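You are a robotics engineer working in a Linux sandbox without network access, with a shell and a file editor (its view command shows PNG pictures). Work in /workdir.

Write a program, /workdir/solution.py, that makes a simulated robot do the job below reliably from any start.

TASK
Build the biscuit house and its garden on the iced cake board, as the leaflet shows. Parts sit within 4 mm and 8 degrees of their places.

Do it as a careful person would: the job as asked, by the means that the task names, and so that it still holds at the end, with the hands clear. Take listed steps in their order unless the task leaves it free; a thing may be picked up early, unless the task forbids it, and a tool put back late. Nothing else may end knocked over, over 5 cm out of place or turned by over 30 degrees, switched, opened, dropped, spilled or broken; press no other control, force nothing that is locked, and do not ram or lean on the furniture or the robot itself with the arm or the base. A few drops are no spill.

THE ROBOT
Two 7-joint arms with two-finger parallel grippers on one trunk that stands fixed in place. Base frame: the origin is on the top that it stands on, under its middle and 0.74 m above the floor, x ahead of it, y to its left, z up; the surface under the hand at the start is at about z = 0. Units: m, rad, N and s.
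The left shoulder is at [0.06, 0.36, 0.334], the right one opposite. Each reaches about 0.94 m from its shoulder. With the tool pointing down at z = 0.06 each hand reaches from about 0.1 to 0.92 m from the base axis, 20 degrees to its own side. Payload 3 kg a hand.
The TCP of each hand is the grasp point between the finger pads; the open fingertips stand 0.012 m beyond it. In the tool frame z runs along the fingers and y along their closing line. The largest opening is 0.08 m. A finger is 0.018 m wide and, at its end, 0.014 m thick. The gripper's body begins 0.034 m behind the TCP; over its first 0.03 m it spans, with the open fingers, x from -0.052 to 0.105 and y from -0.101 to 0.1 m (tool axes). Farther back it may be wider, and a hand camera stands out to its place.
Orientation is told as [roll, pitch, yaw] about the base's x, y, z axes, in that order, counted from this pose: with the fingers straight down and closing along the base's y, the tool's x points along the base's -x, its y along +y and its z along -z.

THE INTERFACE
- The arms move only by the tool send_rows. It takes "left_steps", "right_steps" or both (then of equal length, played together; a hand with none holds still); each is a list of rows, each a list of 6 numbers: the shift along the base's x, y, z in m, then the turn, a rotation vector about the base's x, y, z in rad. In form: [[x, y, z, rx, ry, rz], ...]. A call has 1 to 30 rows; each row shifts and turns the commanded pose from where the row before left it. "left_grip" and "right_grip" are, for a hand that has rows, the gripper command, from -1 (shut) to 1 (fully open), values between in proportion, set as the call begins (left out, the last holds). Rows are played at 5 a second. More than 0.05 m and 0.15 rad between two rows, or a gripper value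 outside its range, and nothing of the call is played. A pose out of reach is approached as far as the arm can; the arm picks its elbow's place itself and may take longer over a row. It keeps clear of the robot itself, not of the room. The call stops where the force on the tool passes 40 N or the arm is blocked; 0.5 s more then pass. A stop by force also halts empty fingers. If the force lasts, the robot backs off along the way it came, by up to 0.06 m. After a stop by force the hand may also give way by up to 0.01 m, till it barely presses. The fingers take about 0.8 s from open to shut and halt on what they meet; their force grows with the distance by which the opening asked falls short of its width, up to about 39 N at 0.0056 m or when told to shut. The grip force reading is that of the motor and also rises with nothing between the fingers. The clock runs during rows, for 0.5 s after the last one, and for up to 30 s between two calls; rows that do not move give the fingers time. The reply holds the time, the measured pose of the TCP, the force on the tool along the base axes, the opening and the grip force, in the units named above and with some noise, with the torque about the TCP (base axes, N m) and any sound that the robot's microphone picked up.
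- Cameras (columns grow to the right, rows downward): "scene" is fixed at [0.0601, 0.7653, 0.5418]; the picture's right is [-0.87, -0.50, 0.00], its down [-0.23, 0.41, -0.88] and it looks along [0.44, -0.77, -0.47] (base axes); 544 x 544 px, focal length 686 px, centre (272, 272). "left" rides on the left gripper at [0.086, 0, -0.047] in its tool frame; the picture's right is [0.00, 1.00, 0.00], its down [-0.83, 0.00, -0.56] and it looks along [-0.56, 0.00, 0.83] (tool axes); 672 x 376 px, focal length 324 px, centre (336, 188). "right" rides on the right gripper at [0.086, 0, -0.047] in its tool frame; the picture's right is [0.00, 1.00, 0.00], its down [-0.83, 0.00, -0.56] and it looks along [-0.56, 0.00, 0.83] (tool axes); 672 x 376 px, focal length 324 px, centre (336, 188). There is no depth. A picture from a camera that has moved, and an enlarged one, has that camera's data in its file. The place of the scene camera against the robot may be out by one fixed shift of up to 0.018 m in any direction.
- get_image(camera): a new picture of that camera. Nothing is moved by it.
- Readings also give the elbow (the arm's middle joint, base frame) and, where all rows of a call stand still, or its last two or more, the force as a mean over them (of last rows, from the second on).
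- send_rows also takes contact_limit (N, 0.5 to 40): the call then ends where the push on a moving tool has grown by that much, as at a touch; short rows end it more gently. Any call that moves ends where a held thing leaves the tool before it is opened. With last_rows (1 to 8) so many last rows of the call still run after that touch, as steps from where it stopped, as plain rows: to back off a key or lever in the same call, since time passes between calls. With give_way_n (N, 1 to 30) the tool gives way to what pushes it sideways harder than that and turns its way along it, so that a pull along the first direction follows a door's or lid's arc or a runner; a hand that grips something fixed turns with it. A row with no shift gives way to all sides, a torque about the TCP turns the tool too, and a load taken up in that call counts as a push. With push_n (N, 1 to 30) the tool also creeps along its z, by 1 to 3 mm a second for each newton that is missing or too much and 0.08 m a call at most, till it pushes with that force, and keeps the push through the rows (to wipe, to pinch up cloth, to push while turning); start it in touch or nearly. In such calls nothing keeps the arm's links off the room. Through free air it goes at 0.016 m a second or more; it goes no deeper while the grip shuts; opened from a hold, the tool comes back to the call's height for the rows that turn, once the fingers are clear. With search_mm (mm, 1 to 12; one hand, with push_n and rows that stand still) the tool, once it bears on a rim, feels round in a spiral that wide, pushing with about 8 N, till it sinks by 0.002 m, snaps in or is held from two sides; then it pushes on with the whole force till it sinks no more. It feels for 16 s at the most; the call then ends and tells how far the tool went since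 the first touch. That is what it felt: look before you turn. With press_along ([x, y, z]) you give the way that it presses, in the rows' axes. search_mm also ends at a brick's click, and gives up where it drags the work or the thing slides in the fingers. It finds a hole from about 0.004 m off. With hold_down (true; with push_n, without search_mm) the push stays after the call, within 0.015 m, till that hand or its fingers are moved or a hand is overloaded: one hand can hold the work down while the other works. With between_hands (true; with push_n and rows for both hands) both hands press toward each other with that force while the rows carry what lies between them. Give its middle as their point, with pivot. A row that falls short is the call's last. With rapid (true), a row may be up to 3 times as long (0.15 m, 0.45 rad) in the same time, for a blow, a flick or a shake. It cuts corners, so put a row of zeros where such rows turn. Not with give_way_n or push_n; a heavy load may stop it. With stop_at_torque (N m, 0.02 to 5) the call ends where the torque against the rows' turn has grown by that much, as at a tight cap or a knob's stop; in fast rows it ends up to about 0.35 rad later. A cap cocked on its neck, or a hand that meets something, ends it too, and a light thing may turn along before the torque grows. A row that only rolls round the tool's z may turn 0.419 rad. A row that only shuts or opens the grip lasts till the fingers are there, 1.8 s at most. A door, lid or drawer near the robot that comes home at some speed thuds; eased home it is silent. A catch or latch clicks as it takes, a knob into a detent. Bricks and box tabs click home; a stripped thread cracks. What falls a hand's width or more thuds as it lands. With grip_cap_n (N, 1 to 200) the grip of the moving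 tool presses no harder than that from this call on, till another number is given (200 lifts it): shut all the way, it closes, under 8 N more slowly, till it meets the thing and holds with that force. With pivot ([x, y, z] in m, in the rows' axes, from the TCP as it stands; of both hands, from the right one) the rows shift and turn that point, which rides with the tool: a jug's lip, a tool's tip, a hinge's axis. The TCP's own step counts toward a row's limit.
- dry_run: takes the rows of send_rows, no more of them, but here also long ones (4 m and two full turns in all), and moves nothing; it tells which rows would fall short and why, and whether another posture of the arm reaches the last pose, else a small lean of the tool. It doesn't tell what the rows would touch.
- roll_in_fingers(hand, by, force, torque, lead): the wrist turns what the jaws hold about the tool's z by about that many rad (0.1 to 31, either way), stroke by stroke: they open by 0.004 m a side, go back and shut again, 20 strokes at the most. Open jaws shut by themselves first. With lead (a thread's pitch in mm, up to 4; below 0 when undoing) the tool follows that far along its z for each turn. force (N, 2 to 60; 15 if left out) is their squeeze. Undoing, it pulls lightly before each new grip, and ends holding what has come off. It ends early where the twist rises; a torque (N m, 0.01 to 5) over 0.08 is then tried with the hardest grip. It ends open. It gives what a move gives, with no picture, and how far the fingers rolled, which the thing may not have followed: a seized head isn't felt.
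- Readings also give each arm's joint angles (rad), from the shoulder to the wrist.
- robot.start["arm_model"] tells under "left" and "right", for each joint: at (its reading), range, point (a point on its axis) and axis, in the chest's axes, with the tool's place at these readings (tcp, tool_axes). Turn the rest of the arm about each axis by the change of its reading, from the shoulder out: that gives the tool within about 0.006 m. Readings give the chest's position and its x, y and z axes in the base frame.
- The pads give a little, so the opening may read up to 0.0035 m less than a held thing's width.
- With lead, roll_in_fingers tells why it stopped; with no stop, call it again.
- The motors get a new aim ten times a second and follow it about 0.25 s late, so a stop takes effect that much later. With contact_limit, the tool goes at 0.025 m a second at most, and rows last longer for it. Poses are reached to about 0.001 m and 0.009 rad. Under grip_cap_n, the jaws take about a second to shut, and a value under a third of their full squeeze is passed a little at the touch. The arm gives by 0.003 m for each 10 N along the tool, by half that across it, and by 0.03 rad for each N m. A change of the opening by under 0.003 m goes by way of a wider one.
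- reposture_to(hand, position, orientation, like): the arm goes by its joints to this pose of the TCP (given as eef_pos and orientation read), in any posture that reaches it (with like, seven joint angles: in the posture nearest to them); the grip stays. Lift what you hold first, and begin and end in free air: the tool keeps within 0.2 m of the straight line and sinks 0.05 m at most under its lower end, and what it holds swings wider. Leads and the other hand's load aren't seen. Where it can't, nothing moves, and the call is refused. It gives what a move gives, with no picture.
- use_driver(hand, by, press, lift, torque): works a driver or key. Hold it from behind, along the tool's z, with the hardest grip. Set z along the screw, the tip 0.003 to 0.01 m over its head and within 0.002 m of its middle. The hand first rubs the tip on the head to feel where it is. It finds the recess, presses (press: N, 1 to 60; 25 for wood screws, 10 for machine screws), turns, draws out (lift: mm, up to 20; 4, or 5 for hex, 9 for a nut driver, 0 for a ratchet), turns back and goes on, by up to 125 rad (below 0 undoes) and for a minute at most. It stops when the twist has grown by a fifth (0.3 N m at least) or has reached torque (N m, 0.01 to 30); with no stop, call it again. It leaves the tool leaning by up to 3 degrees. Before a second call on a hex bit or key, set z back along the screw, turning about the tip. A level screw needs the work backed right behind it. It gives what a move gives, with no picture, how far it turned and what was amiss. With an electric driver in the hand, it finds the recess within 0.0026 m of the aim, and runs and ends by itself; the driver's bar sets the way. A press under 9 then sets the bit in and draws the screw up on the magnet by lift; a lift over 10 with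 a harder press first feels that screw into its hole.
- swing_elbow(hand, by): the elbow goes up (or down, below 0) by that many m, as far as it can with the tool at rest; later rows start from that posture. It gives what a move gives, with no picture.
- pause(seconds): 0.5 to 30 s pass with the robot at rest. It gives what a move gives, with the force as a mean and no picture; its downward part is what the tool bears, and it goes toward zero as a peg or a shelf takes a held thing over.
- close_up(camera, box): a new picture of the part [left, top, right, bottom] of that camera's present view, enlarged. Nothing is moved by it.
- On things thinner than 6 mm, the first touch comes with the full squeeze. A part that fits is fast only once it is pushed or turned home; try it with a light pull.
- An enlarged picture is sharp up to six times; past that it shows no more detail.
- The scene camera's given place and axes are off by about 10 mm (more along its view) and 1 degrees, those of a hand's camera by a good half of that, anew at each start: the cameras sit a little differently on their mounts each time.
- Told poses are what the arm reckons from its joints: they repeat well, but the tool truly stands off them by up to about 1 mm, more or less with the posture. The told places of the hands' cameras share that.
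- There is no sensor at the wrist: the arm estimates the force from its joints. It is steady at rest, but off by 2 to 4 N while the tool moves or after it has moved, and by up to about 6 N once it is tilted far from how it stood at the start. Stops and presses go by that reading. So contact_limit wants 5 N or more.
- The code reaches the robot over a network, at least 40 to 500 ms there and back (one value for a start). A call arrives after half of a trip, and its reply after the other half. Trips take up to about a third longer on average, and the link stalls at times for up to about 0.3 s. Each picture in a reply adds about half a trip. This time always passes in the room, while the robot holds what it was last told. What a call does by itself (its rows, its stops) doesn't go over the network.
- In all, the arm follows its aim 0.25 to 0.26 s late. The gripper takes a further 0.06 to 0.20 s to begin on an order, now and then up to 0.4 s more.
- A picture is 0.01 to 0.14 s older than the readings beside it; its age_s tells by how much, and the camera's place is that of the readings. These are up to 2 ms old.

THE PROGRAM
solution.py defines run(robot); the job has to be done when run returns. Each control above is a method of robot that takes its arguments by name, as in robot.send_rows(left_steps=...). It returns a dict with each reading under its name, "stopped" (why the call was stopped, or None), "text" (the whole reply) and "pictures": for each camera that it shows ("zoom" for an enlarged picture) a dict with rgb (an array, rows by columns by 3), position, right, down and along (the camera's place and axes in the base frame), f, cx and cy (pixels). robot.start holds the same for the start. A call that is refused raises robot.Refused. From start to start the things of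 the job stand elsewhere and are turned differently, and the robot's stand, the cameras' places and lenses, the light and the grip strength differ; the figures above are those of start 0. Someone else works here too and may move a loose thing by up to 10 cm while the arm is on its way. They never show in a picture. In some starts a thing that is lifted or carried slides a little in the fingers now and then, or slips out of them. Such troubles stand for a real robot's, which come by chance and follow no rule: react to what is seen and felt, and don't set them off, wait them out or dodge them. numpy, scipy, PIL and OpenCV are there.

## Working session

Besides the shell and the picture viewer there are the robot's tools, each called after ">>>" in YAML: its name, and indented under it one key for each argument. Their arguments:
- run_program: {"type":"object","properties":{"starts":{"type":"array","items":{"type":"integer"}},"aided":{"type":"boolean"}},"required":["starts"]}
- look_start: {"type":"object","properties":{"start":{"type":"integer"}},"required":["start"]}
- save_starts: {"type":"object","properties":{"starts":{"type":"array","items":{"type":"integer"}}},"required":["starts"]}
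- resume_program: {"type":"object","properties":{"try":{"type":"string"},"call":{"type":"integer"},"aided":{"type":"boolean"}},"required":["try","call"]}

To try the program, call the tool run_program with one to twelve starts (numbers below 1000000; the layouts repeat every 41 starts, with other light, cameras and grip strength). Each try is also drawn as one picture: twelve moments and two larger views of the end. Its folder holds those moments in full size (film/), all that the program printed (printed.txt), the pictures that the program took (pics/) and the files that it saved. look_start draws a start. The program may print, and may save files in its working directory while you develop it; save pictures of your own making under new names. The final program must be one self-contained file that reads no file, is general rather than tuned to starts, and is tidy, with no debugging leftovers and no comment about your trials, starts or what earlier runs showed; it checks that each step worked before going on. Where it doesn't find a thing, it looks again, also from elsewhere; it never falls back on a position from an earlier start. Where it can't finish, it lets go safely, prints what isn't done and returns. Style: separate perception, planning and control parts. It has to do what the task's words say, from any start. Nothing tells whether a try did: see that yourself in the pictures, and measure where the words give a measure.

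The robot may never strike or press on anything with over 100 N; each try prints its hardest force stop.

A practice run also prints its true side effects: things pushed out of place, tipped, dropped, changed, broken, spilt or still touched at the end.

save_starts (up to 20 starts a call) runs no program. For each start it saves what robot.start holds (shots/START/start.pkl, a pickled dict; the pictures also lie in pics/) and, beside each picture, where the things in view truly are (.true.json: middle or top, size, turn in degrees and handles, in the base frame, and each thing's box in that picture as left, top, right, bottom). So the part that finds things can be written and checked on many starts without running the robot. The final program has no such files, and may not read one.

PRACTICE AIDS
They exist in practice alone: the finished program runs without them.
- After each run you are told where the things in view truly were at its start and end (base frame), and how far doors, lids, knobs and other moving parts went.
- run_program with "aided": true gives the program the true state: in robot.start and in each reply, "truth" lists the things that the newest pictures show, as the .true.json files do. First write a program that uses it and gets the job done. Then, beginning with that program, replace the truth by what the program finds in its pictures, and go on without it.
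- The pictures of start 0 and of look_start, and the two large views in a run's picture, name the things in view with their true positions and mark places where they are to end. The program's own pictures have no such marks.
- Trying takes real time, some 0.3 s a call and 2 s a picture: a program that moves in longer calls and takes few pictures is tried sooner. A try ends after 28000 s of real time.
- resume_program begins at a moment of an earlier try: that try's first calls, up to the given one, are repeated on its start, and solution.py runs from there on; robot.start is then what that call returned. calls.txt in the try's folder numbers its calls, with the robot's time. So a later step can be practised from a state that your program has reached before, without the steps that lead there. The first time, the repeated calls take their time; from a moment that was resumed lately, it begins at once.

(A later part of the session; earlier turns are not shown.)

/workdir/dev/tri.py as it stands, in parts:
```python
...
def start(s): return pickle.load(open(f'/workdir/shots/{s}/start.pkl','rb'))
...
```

```bash
cd /workdir && cat dev/base0.py dev/kin0.py dev/fitboard.py dev/tri.py; cat pk.py mont.py ls_truth.py
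```

```text
import numpy as np, pickle, time, os
from scipy.spatial.transform import Rotation as Rot
R0 = np.diag([-1., 1., -1.])
def ori(r=0., p=0., y=0.):
    return Rot.from_euler('xyz', [r, p, y]).as_matrix() @ R0
CAM_P = np.array([0.086, 0, -0.047])
class Bot:
    def __init__(s, robot):
        s.r = robot; s.last = robot.start
    def pose(s, h):
        return np.array(s.last[h + '_eef_pos']), ori(*s.last[h + '_orientation'])
    def upd(s, o):
        s.last = {**s.last, **o}; return o
    def move(s, h, p=None, R=None, grip=None, v=0.045, w=0.14, still=0, **kw):
        p0, Rc = s.pose(h)
        p = p0 if p is None else np.array(p, float); R = Rc if R is None else R
        d = p - p0; rv = Rot.from_matrix(R @ Rc.T).as_rotvec()
        n = int(max(1, np.ceil(np.linalg.norm(d) / v), np.ceil(np.linalg.norm(rv) / w)))
        rows = [list(map(float, np.r_[d, rv] / n))] * n + [[0.] * 6] * still
        while rows:
            a = {h + '_steps': rows[:30], **kw}; rows = rows[30:]
            if grip is not None: a[h + '_grip'] = grip
            o = s.upd(s.r.send_rows(**a))
            if o['stopped']: print('STOP', o['stopped']); break
        return o
    def cam_at(s, h, c, R, **kw):
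        return s.move(h, np.array(c) - R @ CAM_P, R, **kw)
    def snap(s, cam, tag, box=None):
        o = s.r.get_image(camera=cam) if box is None else s.r.close_up(camera=cam, box=[float(b) for b in box])
        p = dict(o['pictures'][cam if box is None else 'zoom']); p['cam'] = cam; p['box'] = box
        p['read'] = {k: v for k, v in s.last.items() if k not in ('pictures', 'text', 'truth', 'arm_model')}
        p['truth'] = o.get('truth')
        pickle.dump(p, open(tag + '.pkl', 'wb'))
        return p
    def zoom_at(s, cam, tag, pic, X, k):
        d = np.array(X) - pic['position']; z = d @ pic['along']
        u = pic['cx'] + pic['f'] * (d @ pic['right']) / z; v = pic['cy'] + pic['f'] * (d @ pic['down']) / z
        H, W = pic['rgb'].shape[:2]; w = W / k; h = H / k
        l = np.clip(u - w / 2, 0, W - w); t = np.clip(v - h / 2, 0, H - h)
        return s.snap(cam, tag, [l, t, l + w, t + h])
    def look(s, h, X, dist, R, **kw):
        along = R @ np.array([-0.562, 0, 0.827])
        return s.cam_at(h, np.array(X) - dist * along, R, **kw)
def rodrigues(axis, ang):
    K = np.array([[0, -axis[2], axis[1]], [axis[2], 0, -axis[0]], [-axis[1], axis[0], 0]])
    a = np.asarray(ang)[..., None, None]
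    return np.eye(3) + np.sin(a) * K + (1 - np.cos(a)) * (K @ K)
class Arm:
    def __init__(s, start, h):
        m = start['arm_model'][h]; c = np.array(start['chest position'])
        s.at = np.array(m['at']); s.lim = np.array(m['range']); s.pt = np.array(m['point']) + c
        s.ax = np.array(m['axis']); s.ax /= np.linalg.norm(s.ax, axis=1, keepdims=True)
        s.tcp = np.array(m['tcp']) + c; s.Rt = Rot.from_matrix(np.array(m['tool_axes']).T).as_matrix()
    def fk(s, q):
        q = np.atleast_2d(q); n = len(q); R = np.tile(np.eye(3), (n, 1, 1)); t = np.zeros((n, 3)); P = []; A = []
        for j in range(7):
            P.append(R @ s.pt[j] + t); A.append(R @ s.ax[j])
            R = R @ rodrigues(s.ax[j], q[:, j] - s.at[j]); t = P[-1] - R @ s.pt[j]
        return R @ s.tcp + t, R @ s.Rt, np.stack(P, 1), np.stack(A, 1)
    def ik(s, p, R, n=60):
        rng = np.random.default_rng(0); mid = np.array([0, 0, 0, 2.2, 0, 1.2, -0.78])
        q = np.clip(mid + rng.normal(size=(n, 7)) * [.8, .5, .8, .4, .8, .6, 1.5], s.lim[:, 0], s.lim[:, 1])
        for _ in range(50):
            x, Rx, P, A = s.fk(q)
            e = np.c_[p - x, 0.3 * Rot.from_matrix(R @ Rx.transpose(0, 2, 1)).as_rotvec()]
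            J = np.concatenate([np.cross(A, x[:, None] - P), 0.3 * A], 2)
            d = (J @ np.linalg.solve(J.transpose(0, 2, 1) @ J + 1e-4 * np.eye(6), e[..., None]))[..., 0]
            d /= np.maximum(1, abs(d).max(1, keepdims=True) / 0.4)
            q = np.clip(q + d, s.lim[:, 0] + .12, s.lim[:, 1] - .12)
        q = q[np.linalg.norm(e, axis=1) < 1e-3]
        c = (((q - mid) * [.5, .5, 1, 1, 1, .5, .3]) ** 2).sum(1)
        return q[np.argsort(c)]
def goto(b, h, p, R):
    q = b.arms[h].ik(np.array(p), R)
    if not len(q): print('NO IK', h, p); return None
    t0 = b.last['clock']
    try:
        o = b.upd(b.r.reposture_to(hand=h, position=list(map(float, p)), orientation=Rot.from_matrix(R @ R0.T).as_euler('xyz').tolist(), like=q[0].tolist()))
    except b.r.Refused as e:
        print('REFUSED', h, p, e); return None
    pm, Rm = b.pose(h)
    print('goto', h, round(o['clock'] - t0, 1), o['stopped'], q[0].round(2), (o[h + '_joint angles'] - q[0]).round(2), ((pm - p) * 1e3).round(1), Rot.from_matrix(Rm @ R.T).as_rotvec().round(3))
    return o
def golook(b, h, X, dist, R):
    return goto(b, h, np.array(X) - dist * (R @ np.array([-0.562, 0, 0.827])) - R @ CAM_P, R)
def gw(w): return w / 0.04 - 1
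import numpy as np, pickle, glob, cv2, sys
from scipy.spatial.transform import Rotation as Rot
from scipy.optimize import least_squares
from scipy.ndimage import map_coordinates
pics=[pickle.load(open(f,'rb')) for f in sorted(glob.glob('runs/007_start0/cal*.pkl')+glob.glob('runs/007_start0/top*.pkl')+glob.glob('runs/007_start0/low*.pkl'))]
names=sorted(glob.glob('runs/007_start0/cal*.pkl')+glob.glob('runs/007_start0/top*.pkl')+glob.glob('runs/007_start0/low*.pkl'))
# params
P0=dict(rx=0,ry=0,rz=0,tx=0,ty=0,tz=0,fs=0,k1=0,z=0.022,yaw=0,hx=0.391,hy=0.057,ws=0.04,gs=0.044,gl=0.054,wl=0.062,t1x=0.424,t1y=-0.071,t2x=0.351,t2y=-0.121,tl=0.028,w=0.003,bias=0)
keys=list(P0)
def model(g):
    S=[] # point, outward normal
    w=g['w']
    def seg(a,b,n,k):
        for t in (np.arange(k)+.5)/k: S.append((np.array(a)*(1-t)+np.array(b)*t,n))
    for sx in (-1,1):
        x=g['hx']+sx*g['gs']
        for e in (-1,1):
            for sy in (-1,1):
                seg((x+e*w,g['hy']+sy*(0.002 if sx>0 else 0.02)),(x+e*w,g['hy']+sy*0.034),(e,0),6)
                seg((x+e*w,g['hy']+sy*0.045),(x+e*w,g['hy']+sy*0.053),(e,0),2)
                seg((g['hx']+sx*0.049,g['hy']+sy*g['ws']+e*w),(g['hx']+sx*0.058,g['hy']+sy*g['ws']+e*w),(0,e),3)
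            seg((x-0.002,g['hy']+e*g['gl']),(x+0.002,g['hy']+e*g['gl']),(0,e),2)
    for tx,ty in ((g['t1x'],g['t1y']),(g['t2x'],g['t2y'])):
        for sx in (-1,1):
            for e in (-1,1): seg((tx+sx*0.016,ty+e*w),(tx+sx*0.027,ty+e*w),(0,e),3)
            seg((tx+sx*g['tl'],ty-.002),(tx+sx*g['tl'],ty+.002),(sx,0),2)
    X=np.array([s[0] for s in S]);N=np.array([s[1] for s in S],float)
    c,s=np.cos(g['yaw']),np.sin(g['yaw']);R=np.array([[c,-s],[s,c]])
    X=(X-[0.355,0])@R.T+[0.355,0];N=N@R.T
    return np.c_[X,np.full(len(X),g['z'])],np.c_[N,np.zeros(len(X))]
def proj(p,g,X):
    R=np.c_[p['right'],p['down'],p['along']]; u,_,v=np.linalg.svd(R);R=u@v
    c=p['position']+R@[g['tx'],g['ty'],g['tz']];R=R@Rot.from_rotvec([g['rx'],g['ry'],g['rz']]).as_matrix()
    d=(X-c)@R;q=d[:,:2]/d[:,2:];q=q*(1+g['fs']+g['k1']*(q**2).sum(1,keepdims=True))
    return q*p['f']+[p['cx']-.5,p['cy']-.5]
def measure(p,g,rng):
    X,N=model(g);u=proj(p,g,X);T=np.c_[-N[:,1],N[:,0],N[:,2]]
    t=proj(p,g,X+1e-4*T)-u;t/=np.linalg.norm(t,axis=1,keepdims=True);n=np.c_[t[:,1],-t[:,0]]
    n*=np.sign(((proj(p,g,X+1e-4*N)-u)*n).sum(1))[:,None]
    r=max(rng*p['f']/0.28,2);s=np.arange(-r-2,r+2.01,0.25)
    q=u[:,None]+s[None,:,None]*n[:,None]
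    im=p['rgb'].astype(float).mean(2)
    pr=np.mean([map_coordinates(im,[(q+o*t[:,None])[...,1],(q+o*t[:,None])[...,0]],order=1,cval=np.nan) for o in (-1,0,1)],0)
    from scipy.ndimage import gaussian_filter1d
    gr=gaussian_filter1d(pr,3,axis=1,order=1)*4
    ok=np.isfinite(gr).all(1);gr=np.nan_to_num(gr)
    k=gr[:,8:-8].argmax(1)+8;i=np.arange(len(X));a,b,c=gr[i,k-1],gr[i,k],gr[i,k+1]
    ok&=(b>15)&(b>=a)&(b>=c)
    off=s[k]+0.25*0.5*(a-c)/np.minimum(a-2*b+c,-1e-9)
    return np.where(ok)[0],(u+off[:,None]*n)[ok],n[ok]
g=dict(P0)
if __name__=='__main__':
  for it,(rng,free) in enumerate([(0.009,keys[:6]),(0.006,keys[:6]),(0.004,keys[:6]+keys[8:]),(0.002,keys[:6]+keys[8:]),(0.001,keys[:6]+keys[8:]),(0.001,keys),(0.001,keys)]):
    M=[measure(p,g,rng) for p in pics]
    def res(x,split=False):
        h={**g,**dict(zip(free,x))};X,_=model(h)
        r=[(((proj(p,h,X[i])-u)*n).sum(1)+h['bias'])*280/p['f'] for p,(i,u,n) in zip(pics,M)]
        return r if split else np.concatenate(r)
    o=least_squares(res,[g[k] for k in free],loss='cauchy',f_scale=rng*200,x_scale=1e-3)
    g.update(zip(free,o.x));print(it,np.median(abs(o.fun)),len(o.fun),{k:round(float(v)*1000,2) for k,v in g.items()})
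  for nme,r,(i,u,n) in zip(names,res(o.x,True),M):
    if len(r)>5:
        sh=least_squares(lambda s:n@s-r,[0,0],loss='cauchy',f_scale=.1).x
        print(nme[-10:],len(r),np.round(np.median(abs(r)),3),np.round(sh,2),np.round(np.median(abs(r-n@sh)),3))
  pickle.dump(g,open('dev/g0.pkl','wb'))
import numpy as np,pickle,json,glob
def start(s): return pickle.load(open(f'/workdir/shots/{s}/start.pkl','rb'))
def things(s):
    th={}
    for f in glob.glob(f'/workdir/shots/{s}/pics/*.true.json'):
        for t in json.load(open(f))['things']: th[(t['name'],tuple(t['centre']))]=t
    return list(th.values())
def offset(s):
    g=[t['centre'] for t in things(s) if t['name']=='biscuit gable']; g=max(g); return np.array([g[0]-0.47,g[1]-0.285,0])
def ray(p,u,v):
    d=p['right']*(u-p['cx'])/p['f']+p['down']*(v-p['cy'])/p['f']+p['along'];return d/np.linalg.norm(d)
def proj(p,X):
    d=np.atleast_2d(X)-p['position'];z=d@p['along'];return np.c_[p['cx']+p['f']*(d@p['right'])/z,p['cy']+p['f']*(d@p['down'])/z],z
def hit(s,u,v,ax,val):
    p=start(s)['pictures']['scene'];d=ray(p,u,v);c=p['position']-offset(s);return np.round(c+d*(val-c[ax])/d[ax],3)
import sys,pickle
from mont import mont
d=sys.argv[5]
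mont([pickle.load(open(f'{d}/{t}.pkl','rb'))['rgb'] for t in sys.argv[6:]],sys.argv[1],int(sys.argv[2]),int(sys.argv[3]),float(sys.argv[4]))
import sys
from PIL import Image, ImageDraw
def mont(files,out,cols=3,rot=False,scale=1.0):
    ims=[Image.open(f).convert('RGB') if isinstance(f,str) else Image.fromarray(f) for f in files]
    if rot: ims=[i.rotate(180) for i in ims]
    if scale!=1: ims=[i.resize((int(i.width*scale),int(i.height*scale)),Image.LANCZOS) for i in ims]
    w=max(i.width for i in ims);h=max(i.height for i in ims)
    W=Image.new('RGB',(w*min(cols,len(ims)),h*((len(ims)+cols-1)//cols)))
    for k,i in enumerate(ims):
        if isinstance(files[k],str): ImageDraw.Draw(i).text((3,3),'/'.join(files[k].split('/')[-3::2]),fill=(255,0,255))
        W.paste(i,((k%cols)*w,(k//cols)*h))
    W.save(out)
if __name__=='__main__':
    mont(sys.argv[5:],sys.argv[1],int(sys.argv[2]),int(sys.argv[3]),float(sys.argv[4]))
import json,glob,pickle,sys
for s in range(int(sys.argv[1]),int(sys.argv[2])):
    th={}
    for f in glob.glob(f'shots/{s}/pics/*.true.json'):
        for t in json.load(open(f))['things']:
            th[(t['name'],tuple(t['centre']))]=t
    d=pickle.load(open(f'shots/{s}/start.pkl','rb'))
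    print('==',s,d['pictures']['scene']['position'],d['pictures']['scene']['f'],d['pictures']['left']['f'],d['pictures']['right']['f'],d['left_eef_pos'],d['right_eef_pos'],d['chest position'])
    for k,t in sorted(th.items()):
        if s<3 or any(w in k[0] for w in ('gum','chim','leaf','door','board','gable')): print('   ',t['name'],t['centre'],t['size'],t['yaw'],t['tilt'],{a:b for a,b in t.items() if a not in ('name','centre','size','yaw','tilt','box','foot_top_z')})
```

View /workdir/start0/pics/000_scene.png

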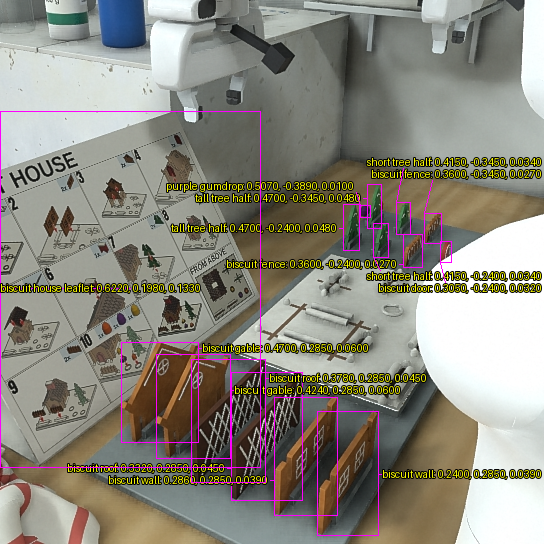

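```bash
cd /workdir && ls runs/006_start0 runs/006_start0/pics runs/007_start0 runs/008_start0; python -c "
import pickle,json
d=pickle.load(open('shots/0/start.pkl','rb'))
for k,v in d.items():
    if k not in('pictures','text'): print(k,v)
print({k:(v if k!='rgb' else v.shape) for k,v in d['pictures']['left'].items()})
print(open('shots/0/pics/'+[f for f in __import__('os').listdir('shots/0/pics') if 'scene.true' in f][0]).read()[:6000])
"
```

```text
runs/006_start0:
calls.txt
film
film.png
pics
printed.txt
solution.py

runs/006_start0/pics:
000_left.json
000_left.png
000_right.json
000_right.png
000_scene.json
000_scene.png
003_left.json
003_left.png
004_zoom.json
004_zoom.png
005_zoom.json
005_zoom.png
006_zoom.json
006_zoom.png
007_zoom.json
007_zoom.png
008_zoom.json
008_zoom.png
009_zoom.json
009_zoom.png
010_zoom.json
010_zoom.png
011_zoom.json
011_zoom.png
012_zoom.json
012_zoom.png
014_zoom.json
014_zoom.png
015_zoom.json
015_zoom.png
016_zoom.json
016_zoom.png
019_right.json
019_right.png
020_zoom.json
020_zoom.png

runs/007_start0:
cal0.pkl
cal0a.pkl
cal0b.pkl
cal1.pkl
cal1a.pkl
cal1b.pkl
cal2.pkl
cal2a.pkl
cal2b.pkl
cal3.pkl
cal3a.pkl
cal3b.pkl
cal4.pkl
cal4a.pkl
cal4b.pkl
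cal5.pkl
cal5a.pkl
cal5b.pkl
cal6.pkl
cal6a.pkl
cal6b.pkl
calls.txt
film
film.png
hand0.pkl
hand0a.pkl
hand1.pkl
hand1a.pkl
low0.pkl
low0a.pkl
near.pkl
neara.pkl
pics
printed.txt
rack0.pkl
rack0a.pkl
rack0b.pkl
rack1.pkl
rack1a.pkl
rack1b.pkl
solution.py
top0.pkl
top1.pkl
top2.pkl
top3.pkl
top4.pkl
top5.pkl

runs/008_start0:
calls.txt
chim0.pkl
chim0z.pkl
chim1.pkl
chim1z.pkl
door_a.pkl
door_az.pkl
door_b.pkl
door_bz.pkl
door_own.pkl
fence_a.pkl
fence_az.pkl
fence_b.pkl
fence_bz.pkl
fence_own.pkl
film
film.png
gable_a.pkl
gable_az.pkl
gable_b.pkl
gable_bz.pkl
gable_own.pkl
gum0z.pkl
gum1z.pkl
pics
printed.txt
rack.pkl
rackz.pkl
roof_a.pkl
roof_az.pkl
roof_b.pkl
roof_bz.pkl
roof_own.pkl
room0.pkl
room1.pkl
room2.pkl
short_a.pkl
short_az.pkl
short_b.pkl
short_bz.pkl
short_own.pkl
solution.py
tall_a.pkl
tall_az.pkl
tall_b.pkl
tall_bz.pkl
tall_own.pkl
wall_a.pkl
wall_az.pkl
wall_b.pkl
wall_bz.pkl
wall_own.pkl
stopped None
clock 0.0
left_eef_pos [0.5626, 0.0333, 0.3021]
left_orientation [0.0, 0.002, 0.002]
left_ft_force [0.0, 0.0, 0.0]
left_ft_torque [0.0, 0.0, 0.0]
left_gripper_width 0.08
left_finger_force 0.2
left_joint angles [0.518, 0.182, 0.061, 1.915, -0.01, 1.047, 0.585]
left_elbow [0.1771, 0.2872, 0.6299]
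right_eef_pos [0.3668, -0.3177, 0.3505]
right_orientation [0.0, 0.0, 0.0]
right_ft_force [0.0, 0.0, 0.0]
right_ft_torque [0.0, 0.0, 0.0]
right_gripper_width 0.08
right_finger_force 0.1
right_joint angles [0.047, -0.796, 0.079, 2.721, 0.059, 1.215, 0.082]
right_elbow [-0.1082, -0.3609, 0.614]
chest position [-0.0001, 0.0001, 0.334]
chest axes [[1.0, 0.0004, 0.0], [-0.0004, 1.0, 0.0], [0.0, 0.0, 1.0]]
arm_model {'left': {'at': [0.51801, 0.18099, 0.06161, 1.9148, -0.01134, 1.04702, 0.58521], 'range': [[-2.86234, 2.86234], [-1.72788, 1.72788], [-2.86234, 2.86234], [0.10472, 3.03687], [-2.86234, 2.86234], [-0.57596, 3.12414], [-3.64774, 2.07694]], 'point': [[0.06, 0.36, 0.0], [0.06, 0.36, 0.0], [0.1094, 0.3318, 0.3109], [0.1773, 0.2873, 0.2961], [0.4894, 0.0818, 0.1751], [0.4894, 0.0818, 0.1751], [0.5626, 0.0332, 0.0681]], 'axis': [[0.0, 0.0, -1.0], [0.4951, 0.8688, 0.0], [-0.1564, 0.0891, -0.9837], [0.5468, 0.8372, -0.0111], [-0.7216, 0.478, 0.5009], [0.5516, 0.8341, -0.0013], [0.0013, 0.0007, 1.0]], 'slides': [False, False, False, False, False, False, False], 'tcp': [0.5625, 0.0332, -0.0319], 'tool_axes': [[-1.0, -0.0009, 0.0013], [-0.0009, 1.0, -0.0007], [-0.0013, -0.0007, -1.0]]}, 'right': {'at': [0.04643, -0.79517, 0.07941, 2.72027, 0.05952, 1.21562, 0.08151], 'range': [[-2.86234, 2.86234], [-1.72788, 1.72788], [-2.86234, 2.86234], [0.10472, 3.03687], [-2.86234, 2.86234], [-0.57596, 3.12414], [-3.64774, 2.07694]], 'point': [[0.06, -0.36, 0.0], [0.06, -0.36, 0.0], [-0.1654, -0.3705, 0.2213], [-0.1082, -0.3613, 0.28], [0.2788, -0.3248, 0.2237], [0.2788, -0.3248, 0.2237], [0.3665, -0.3178, 0.1167]], 'axis': [[0.0, 0.0, 1.0], [-0.0465, 0.9989, 0.0], [-0.7132, -0.0332, 0.7001], [-0.1018, 0.9932, -0.0566], [0.9345, 0.0759, -0.3478], [-0.0813, 0.9967, -0.0007], [0.0001, -0.0007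, -1.0]], 'slides': [False, False, False, False, False, False, False], 'tcp': [0.3665, -0.3178, 0.0167], 'tool_axes': [[-1.0, 0.0001, -0.0001], [0.0001, 1.0, -0.0007], [0.0001, -0.0007, -1.0]]}}
{'position': array([0.4769, 0.0331, 0.3492]), 'right': array([-1.2e-03,  1.0e+00,  1.0e-04]), 'down': array([0.8278, 0.0009, 0.561 ]), 'along': array([ 5.610e-01,  7.000e-04, -8.278e-01]), 'f': 324.5, 'cx': 336.0, 'cy': 188.0, 'age_s': 0.025, 'rgb': (376, 672, 3)}
{"time_s": 0.0, "things": [{"name": "biscuit wall", "centre": [0.24, 0.285, 0.039], "size": [0.124, 0.006, 0.058], "yaw": -90.0, "tilt": 0, "foot_top_z": [0.01, 0.068], "box": [317, 411, 378, 535]}, {"name": "biscuit roof", "centre": [0.332, 0.285, 0.045], "size": [0.134, 0.006, 0.07], "yaw": -90.0, "tilt": 0, "foot_top_z": [0.01, 0.08], "box": [231, 372, 302, 500]}, {"name": "biscuit gable", "centre": [0.424, 0.285, 0.06], "size": [0.132, 0.006, 0.1], "yaw": -90.0, "tilt": 0, "foot_top_z": [0.01, 0.11], "box": [156, 354, 230, 458]}, {"name": "biscuit fence", "centre": [0.36, -0.24, 0.027], "size": [0.07, 0.006, 0.034], "yaw": -90.0, "tilt": 0, "foot_top_z": [0.01, 0.044], "box": [403, 234, 422, 267]}, {"name": "short tree half", "centre": [0.415, -0.24, 0.034], "size": [0.056, 0.006, 0.048], "yaw": -90.0, "tilt": 0, "foot_top_z": [0.01, 0.058], "box": [373, 223, 388, 257]}, {"name": "tall tree half", "centre": [0.47, -0.24, 0.048], "size": [0.056, 0.006, 0.075], "yaw": -90.0, "tilt": 0, "foot_top_z": [0.01, 0.085], "box": [343, 204, 359, 250]}, {"name": "biscuit wall", "centre": [0.286, 0.285, 0.039], "size": [0.124, 0.006, 0.058], "yaw": -90.0, "tilt": 0, "foot_top_z": [0.01, 0.068], "box": [274, 397, 337, 515]}, {"name": "biscuit roof", "centre": [0.378, 0.285, 0.045], "size": [0.134, 0.006, 0.07], "yaw": -90.0, "tilt":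 0, "foot_top_z": [0.01, 0.08], "box": [191, 359, 265, 482]}, {"name": "biscuit gable", "centre": [0.47, 0.285, 0.06], "size": [0.132, 0.006, 0.1], "yaw": -90.0, "tilt": 0, "foot_top_z": [0.01, 0.11], "box": [121, 342, 198, 442]}, {"name": "biscuit fence", "centre": [0.36, -0.345, 0.027], "size": [0.07, 0.006, 0.034], "yaw": -90.0, "tilt": 0, "foot_top_z": [0.01, 0.044], "box": [424, 213, 441, 243]}, {"name": "short tree half", "centre": [0.415, -0.345, 0.034], "size": [0.056, 0.006, 0.048], "yaw": -90.0, "tilt": 0, "foot_top_z": [0.01, 0.058], "box": [396, 202, 410, 234]}, {"name": "tall tree half", "centre": [0.47, -0.345, 0.048], "size": [0.056, 0.006, 0.075], "yaw": -90.0, "tilt": 0, "foot_top_z": [0.01, 0.085], "box": [367, 184, 381, 228]}, {"name": "biscuit door", "centre": [0.305, -0.24, 0.032], "size": [0.03, 0.006, 0.045], "yaw": -90.0, "tilt": 0, "foot_top_z": [0.01, 0.055], "box": [440, 241, 451, 262]}, {"name": "purple gumdrop", "centre": [0.507, -0.389, 0.01], "size": [0.019, 0.019, 0.019], "yaw": 66.0, "tilt": 0, "foot_top_z": [0.0, 0.019], "box": [360, 205, 370, 217]}, {"name": "orange gumdrop", "centre": [0.496, -0.431, 0.01], "size": [0.019, 0.019, 0.019], "yaw": -63.0, "tilt": 0, "foot_top_z": [0.0, 0.019]}, {"name": "biscuit house leaflet", "centre": [0.622, 0.198, 0.133], "size": [0.42, 0.193, 0.265], "yaw": -93.0, "tilt": 0, "foot_top_z": [0.0, 0.265], "box": [0, 111, 260, 467]}]}
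```

```bash
cd /workdir && python pk.py /tmp/a.png 2 1 1.0 runs/007_start0 cal0 cal1 cal2 cal3 top0 top3 low0 rack0 && python pk.py /tmp/b.png 3 1 0.8 runs/008_start0 gable_own gable_az gable_bz roof_own roof_az roof_bz door_own door_az door_bz tall_own tall_az tall_bz chim0z chim1z gum0z; cat runs/007_start0/solution.py | tail -40; ls runs/006_start0/pics/*.png
```

```text
        along = R @ np.array([-0.562, 0, 0.827])
        return s.cam_at(h, np.array(X) - dist * along, R, **kw)
def run(robot):
    b = Bot(robot)
    C = np.array([0.355, -0.004, 0.022])
    b.move('right', [0.35, -0.40, 0.33])
    k = 0
    for yaw, pitch, dist in [(0, 0.5, 0.3), (0, 0, 0.28), (-0.8, 0.1, 0.28), (-1.57, 0, 0.28), (-1.57, 0.5, 0.3), (0.8, 0.2, 0.3), (1.57, 0.2, 0.3)]:
        o = b.look('left', C + [0.03, 0, 0], dist, ori(0, pitch, yaw)); print(o['left_eef_pos'], o['left_orientation'], o['left_joint angles'])
        p = b.snap('left', f'cal{k}')
        b.zoom_at('left', f'cal{k}a', p, [0.39, 0.07, 0.022], 2.2)
        b.zoom_at('left', f'cal{k}b', p, [0.39, -0.08, 0.022], 2.2)
        k += 1
    b.look('left', C + [0.03, 0, 0], 0.3, ori(0, 0.55, 0))
    k = 0
    for x in (0.275, 0.355, 0.435):
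        for y in (0.08, -0.08):
            b.look('left', [x, y, 0.022], 0.25, ori(0, 0.59, 0))
            b.snap('left', f'top{k}', [336 - 120, 188 - 67, 336 + 120, 188 + 67]); k += 1
    b.look('left', [0.39, 0.07, 0.025], 0.2, ori(0, -0.3, 0))
    p = b.snap('left', 'low0')
    b.zoom_at('left', 'low0a', p, [0.35, 0.07, 0.025], 3)
    b.look('left', [0.35, 0.28, 0.03], 0.35, ori(0, 0, -1.57))
    p = b.snap('left', 'rack0')
    b.zoom_at('left', 'rack0a', p, [0.263, 0.32, 0.025], 5)
    b.zoom_at('left', 'rack0b', p, [0.42, 0.32, 0.045], 4)
    b.move('left', [0.35, 0.12, 0.25], ori(0, 0, 0), grip=-0.5)
    b.look('right', [0.35, 0.12, 0.28], 0.3, ori(0, -0.97, 1.57))
    p = b.snap('right', 'hand0')
    b.zoom_at('right', 'hand0a', p, [0.35, 0.12, 0.27], 4)
    b.move('left', None, ori(0, 0, -1.57))
    p = b.snap('right', 'hand1')
    b.zoom_at('right', 'hand1a', p, [0.35, 0.12, 0.27], 4)
    b.look('right', [0.39, -0.29, 0.03], 0.3, ori(0, -0.1, 0))
    p = b.snap('right', 'rack1')
    b.zoom_at('right', 'rack1a', p, [0.33, -0.26, 0.03], 4)
    b.zoom_at('right', 'rack1b', p, [0.45, -0.36, 0.04], 4)
    b.look('right', [0.2, -0.2, 0.0], 0.3, ori(0, 0.6, 0.3))
    p = b.snap('right', 'near')
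    b.zoom_at('right', 'neara', p, [0.18, -0.18, 0.02], 4)
runs/006_start0/pics/000_left.png
runs/006_start0/pics/000_right.png
runs/006_start0/pics/000_scene.png
runs/006_start0/pics/003_left.png
runs/006_start0/pics/004_zoom.png
runs/006_start0/pics/005_zoom.png
runs/006_start0/pics/006_zoom.png
runs/006_start0/pics/007_zoom.png
runs/006_start0/pics/008_zoom.png
runs/006_start0/pics/009_zoom.png
runs/006_start0/pics/010_zoom.png
runs/006_start0/pics/011_zoom.png
runs/006_start0/pics/012_zoom.png
runs/006_start0/pics/014_zoom.png
runs/006_start0/pics/015_zoom.png
runs/006_start0/pics/016_zoom.png
runs/006_start0/pics/019_right.png
runs/006_start0/pics/020_zoom.png
```

View /tmp/a.png

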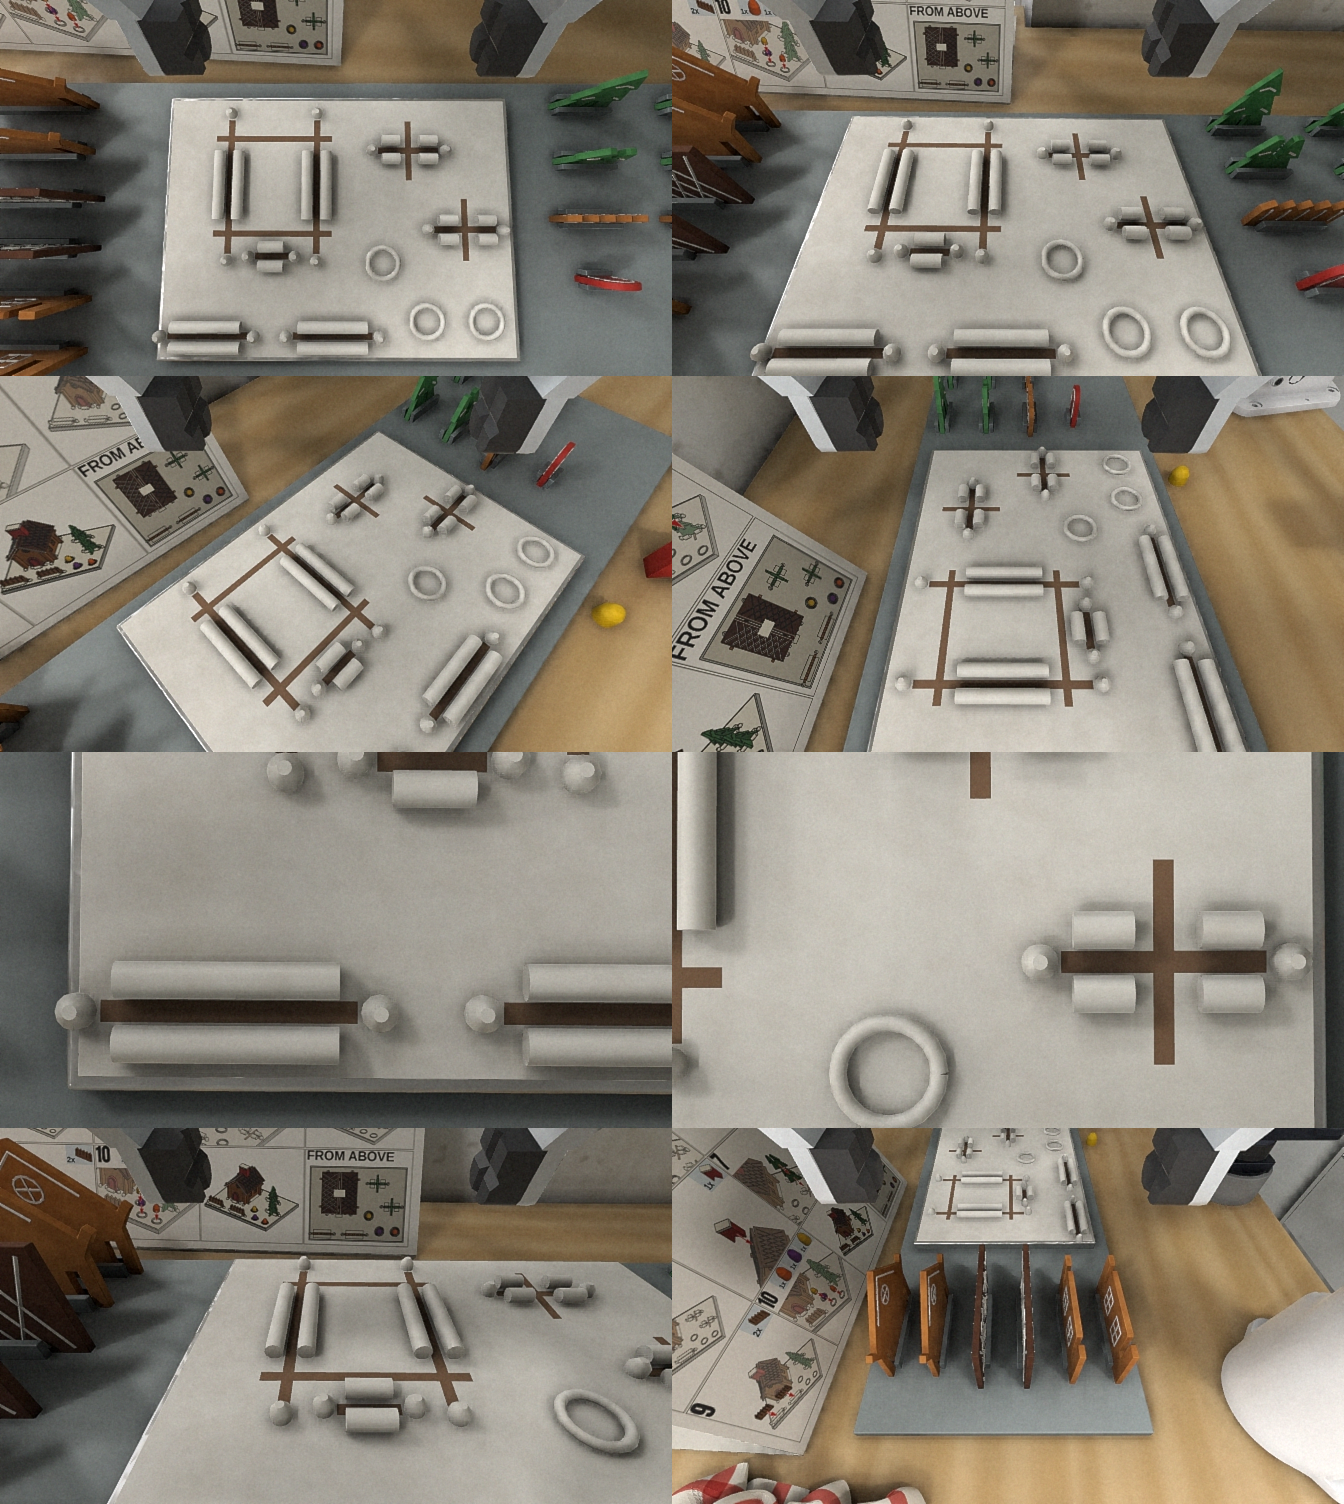

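View /tmp/b.png

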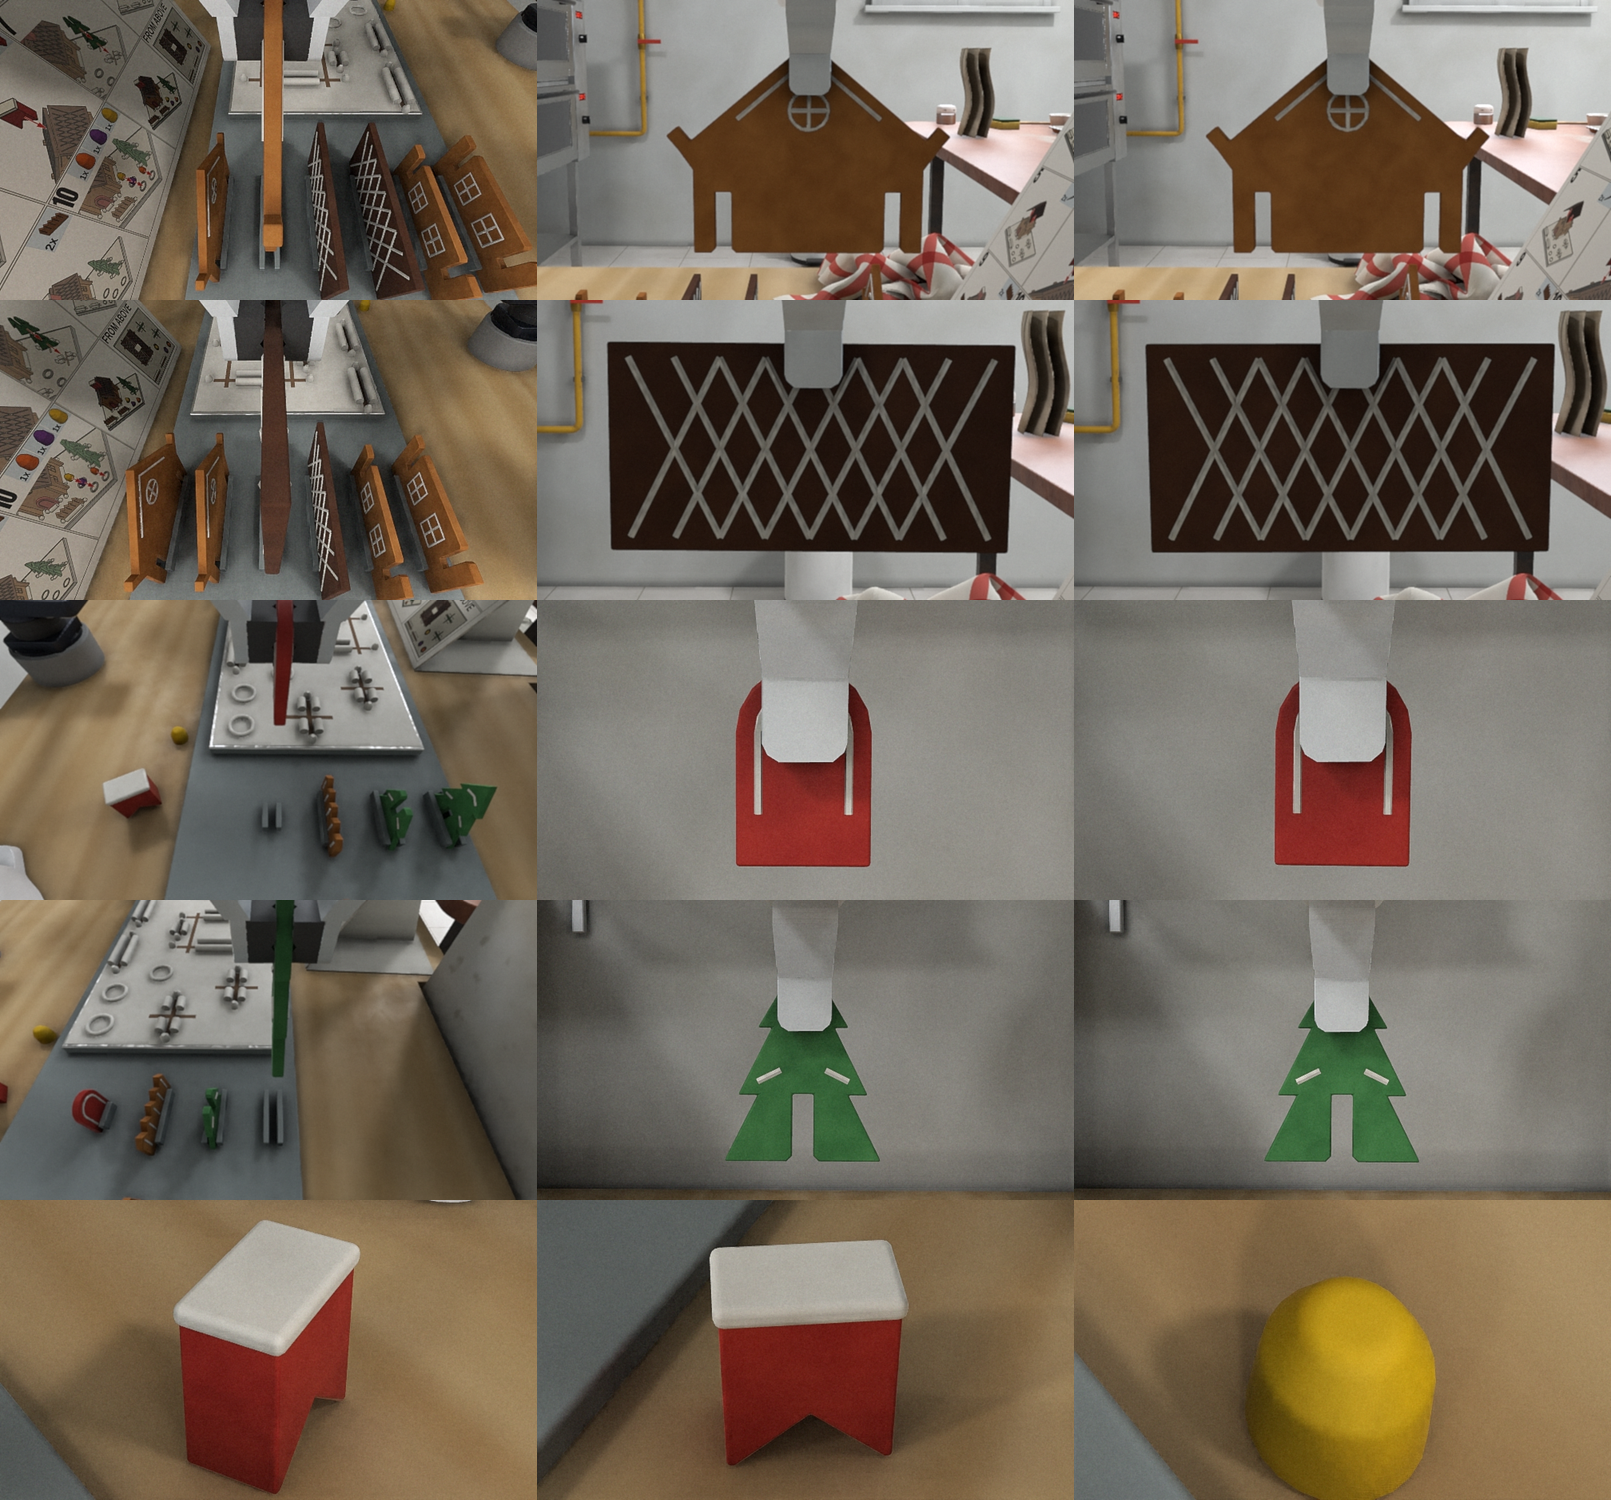

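```bash
cd /workdir && python mont.py /tmp/a.png 3 1 0.8 runs/006_start0/pics/0{03_left,04_zoom,05_zoom,06_zoom,07_zoom,08_zoom,09_zoom,10_zoom,11_zoom,12_zoom,14_zoom,15_zoom,16_zoom}.png
```

```text
(no output)
```

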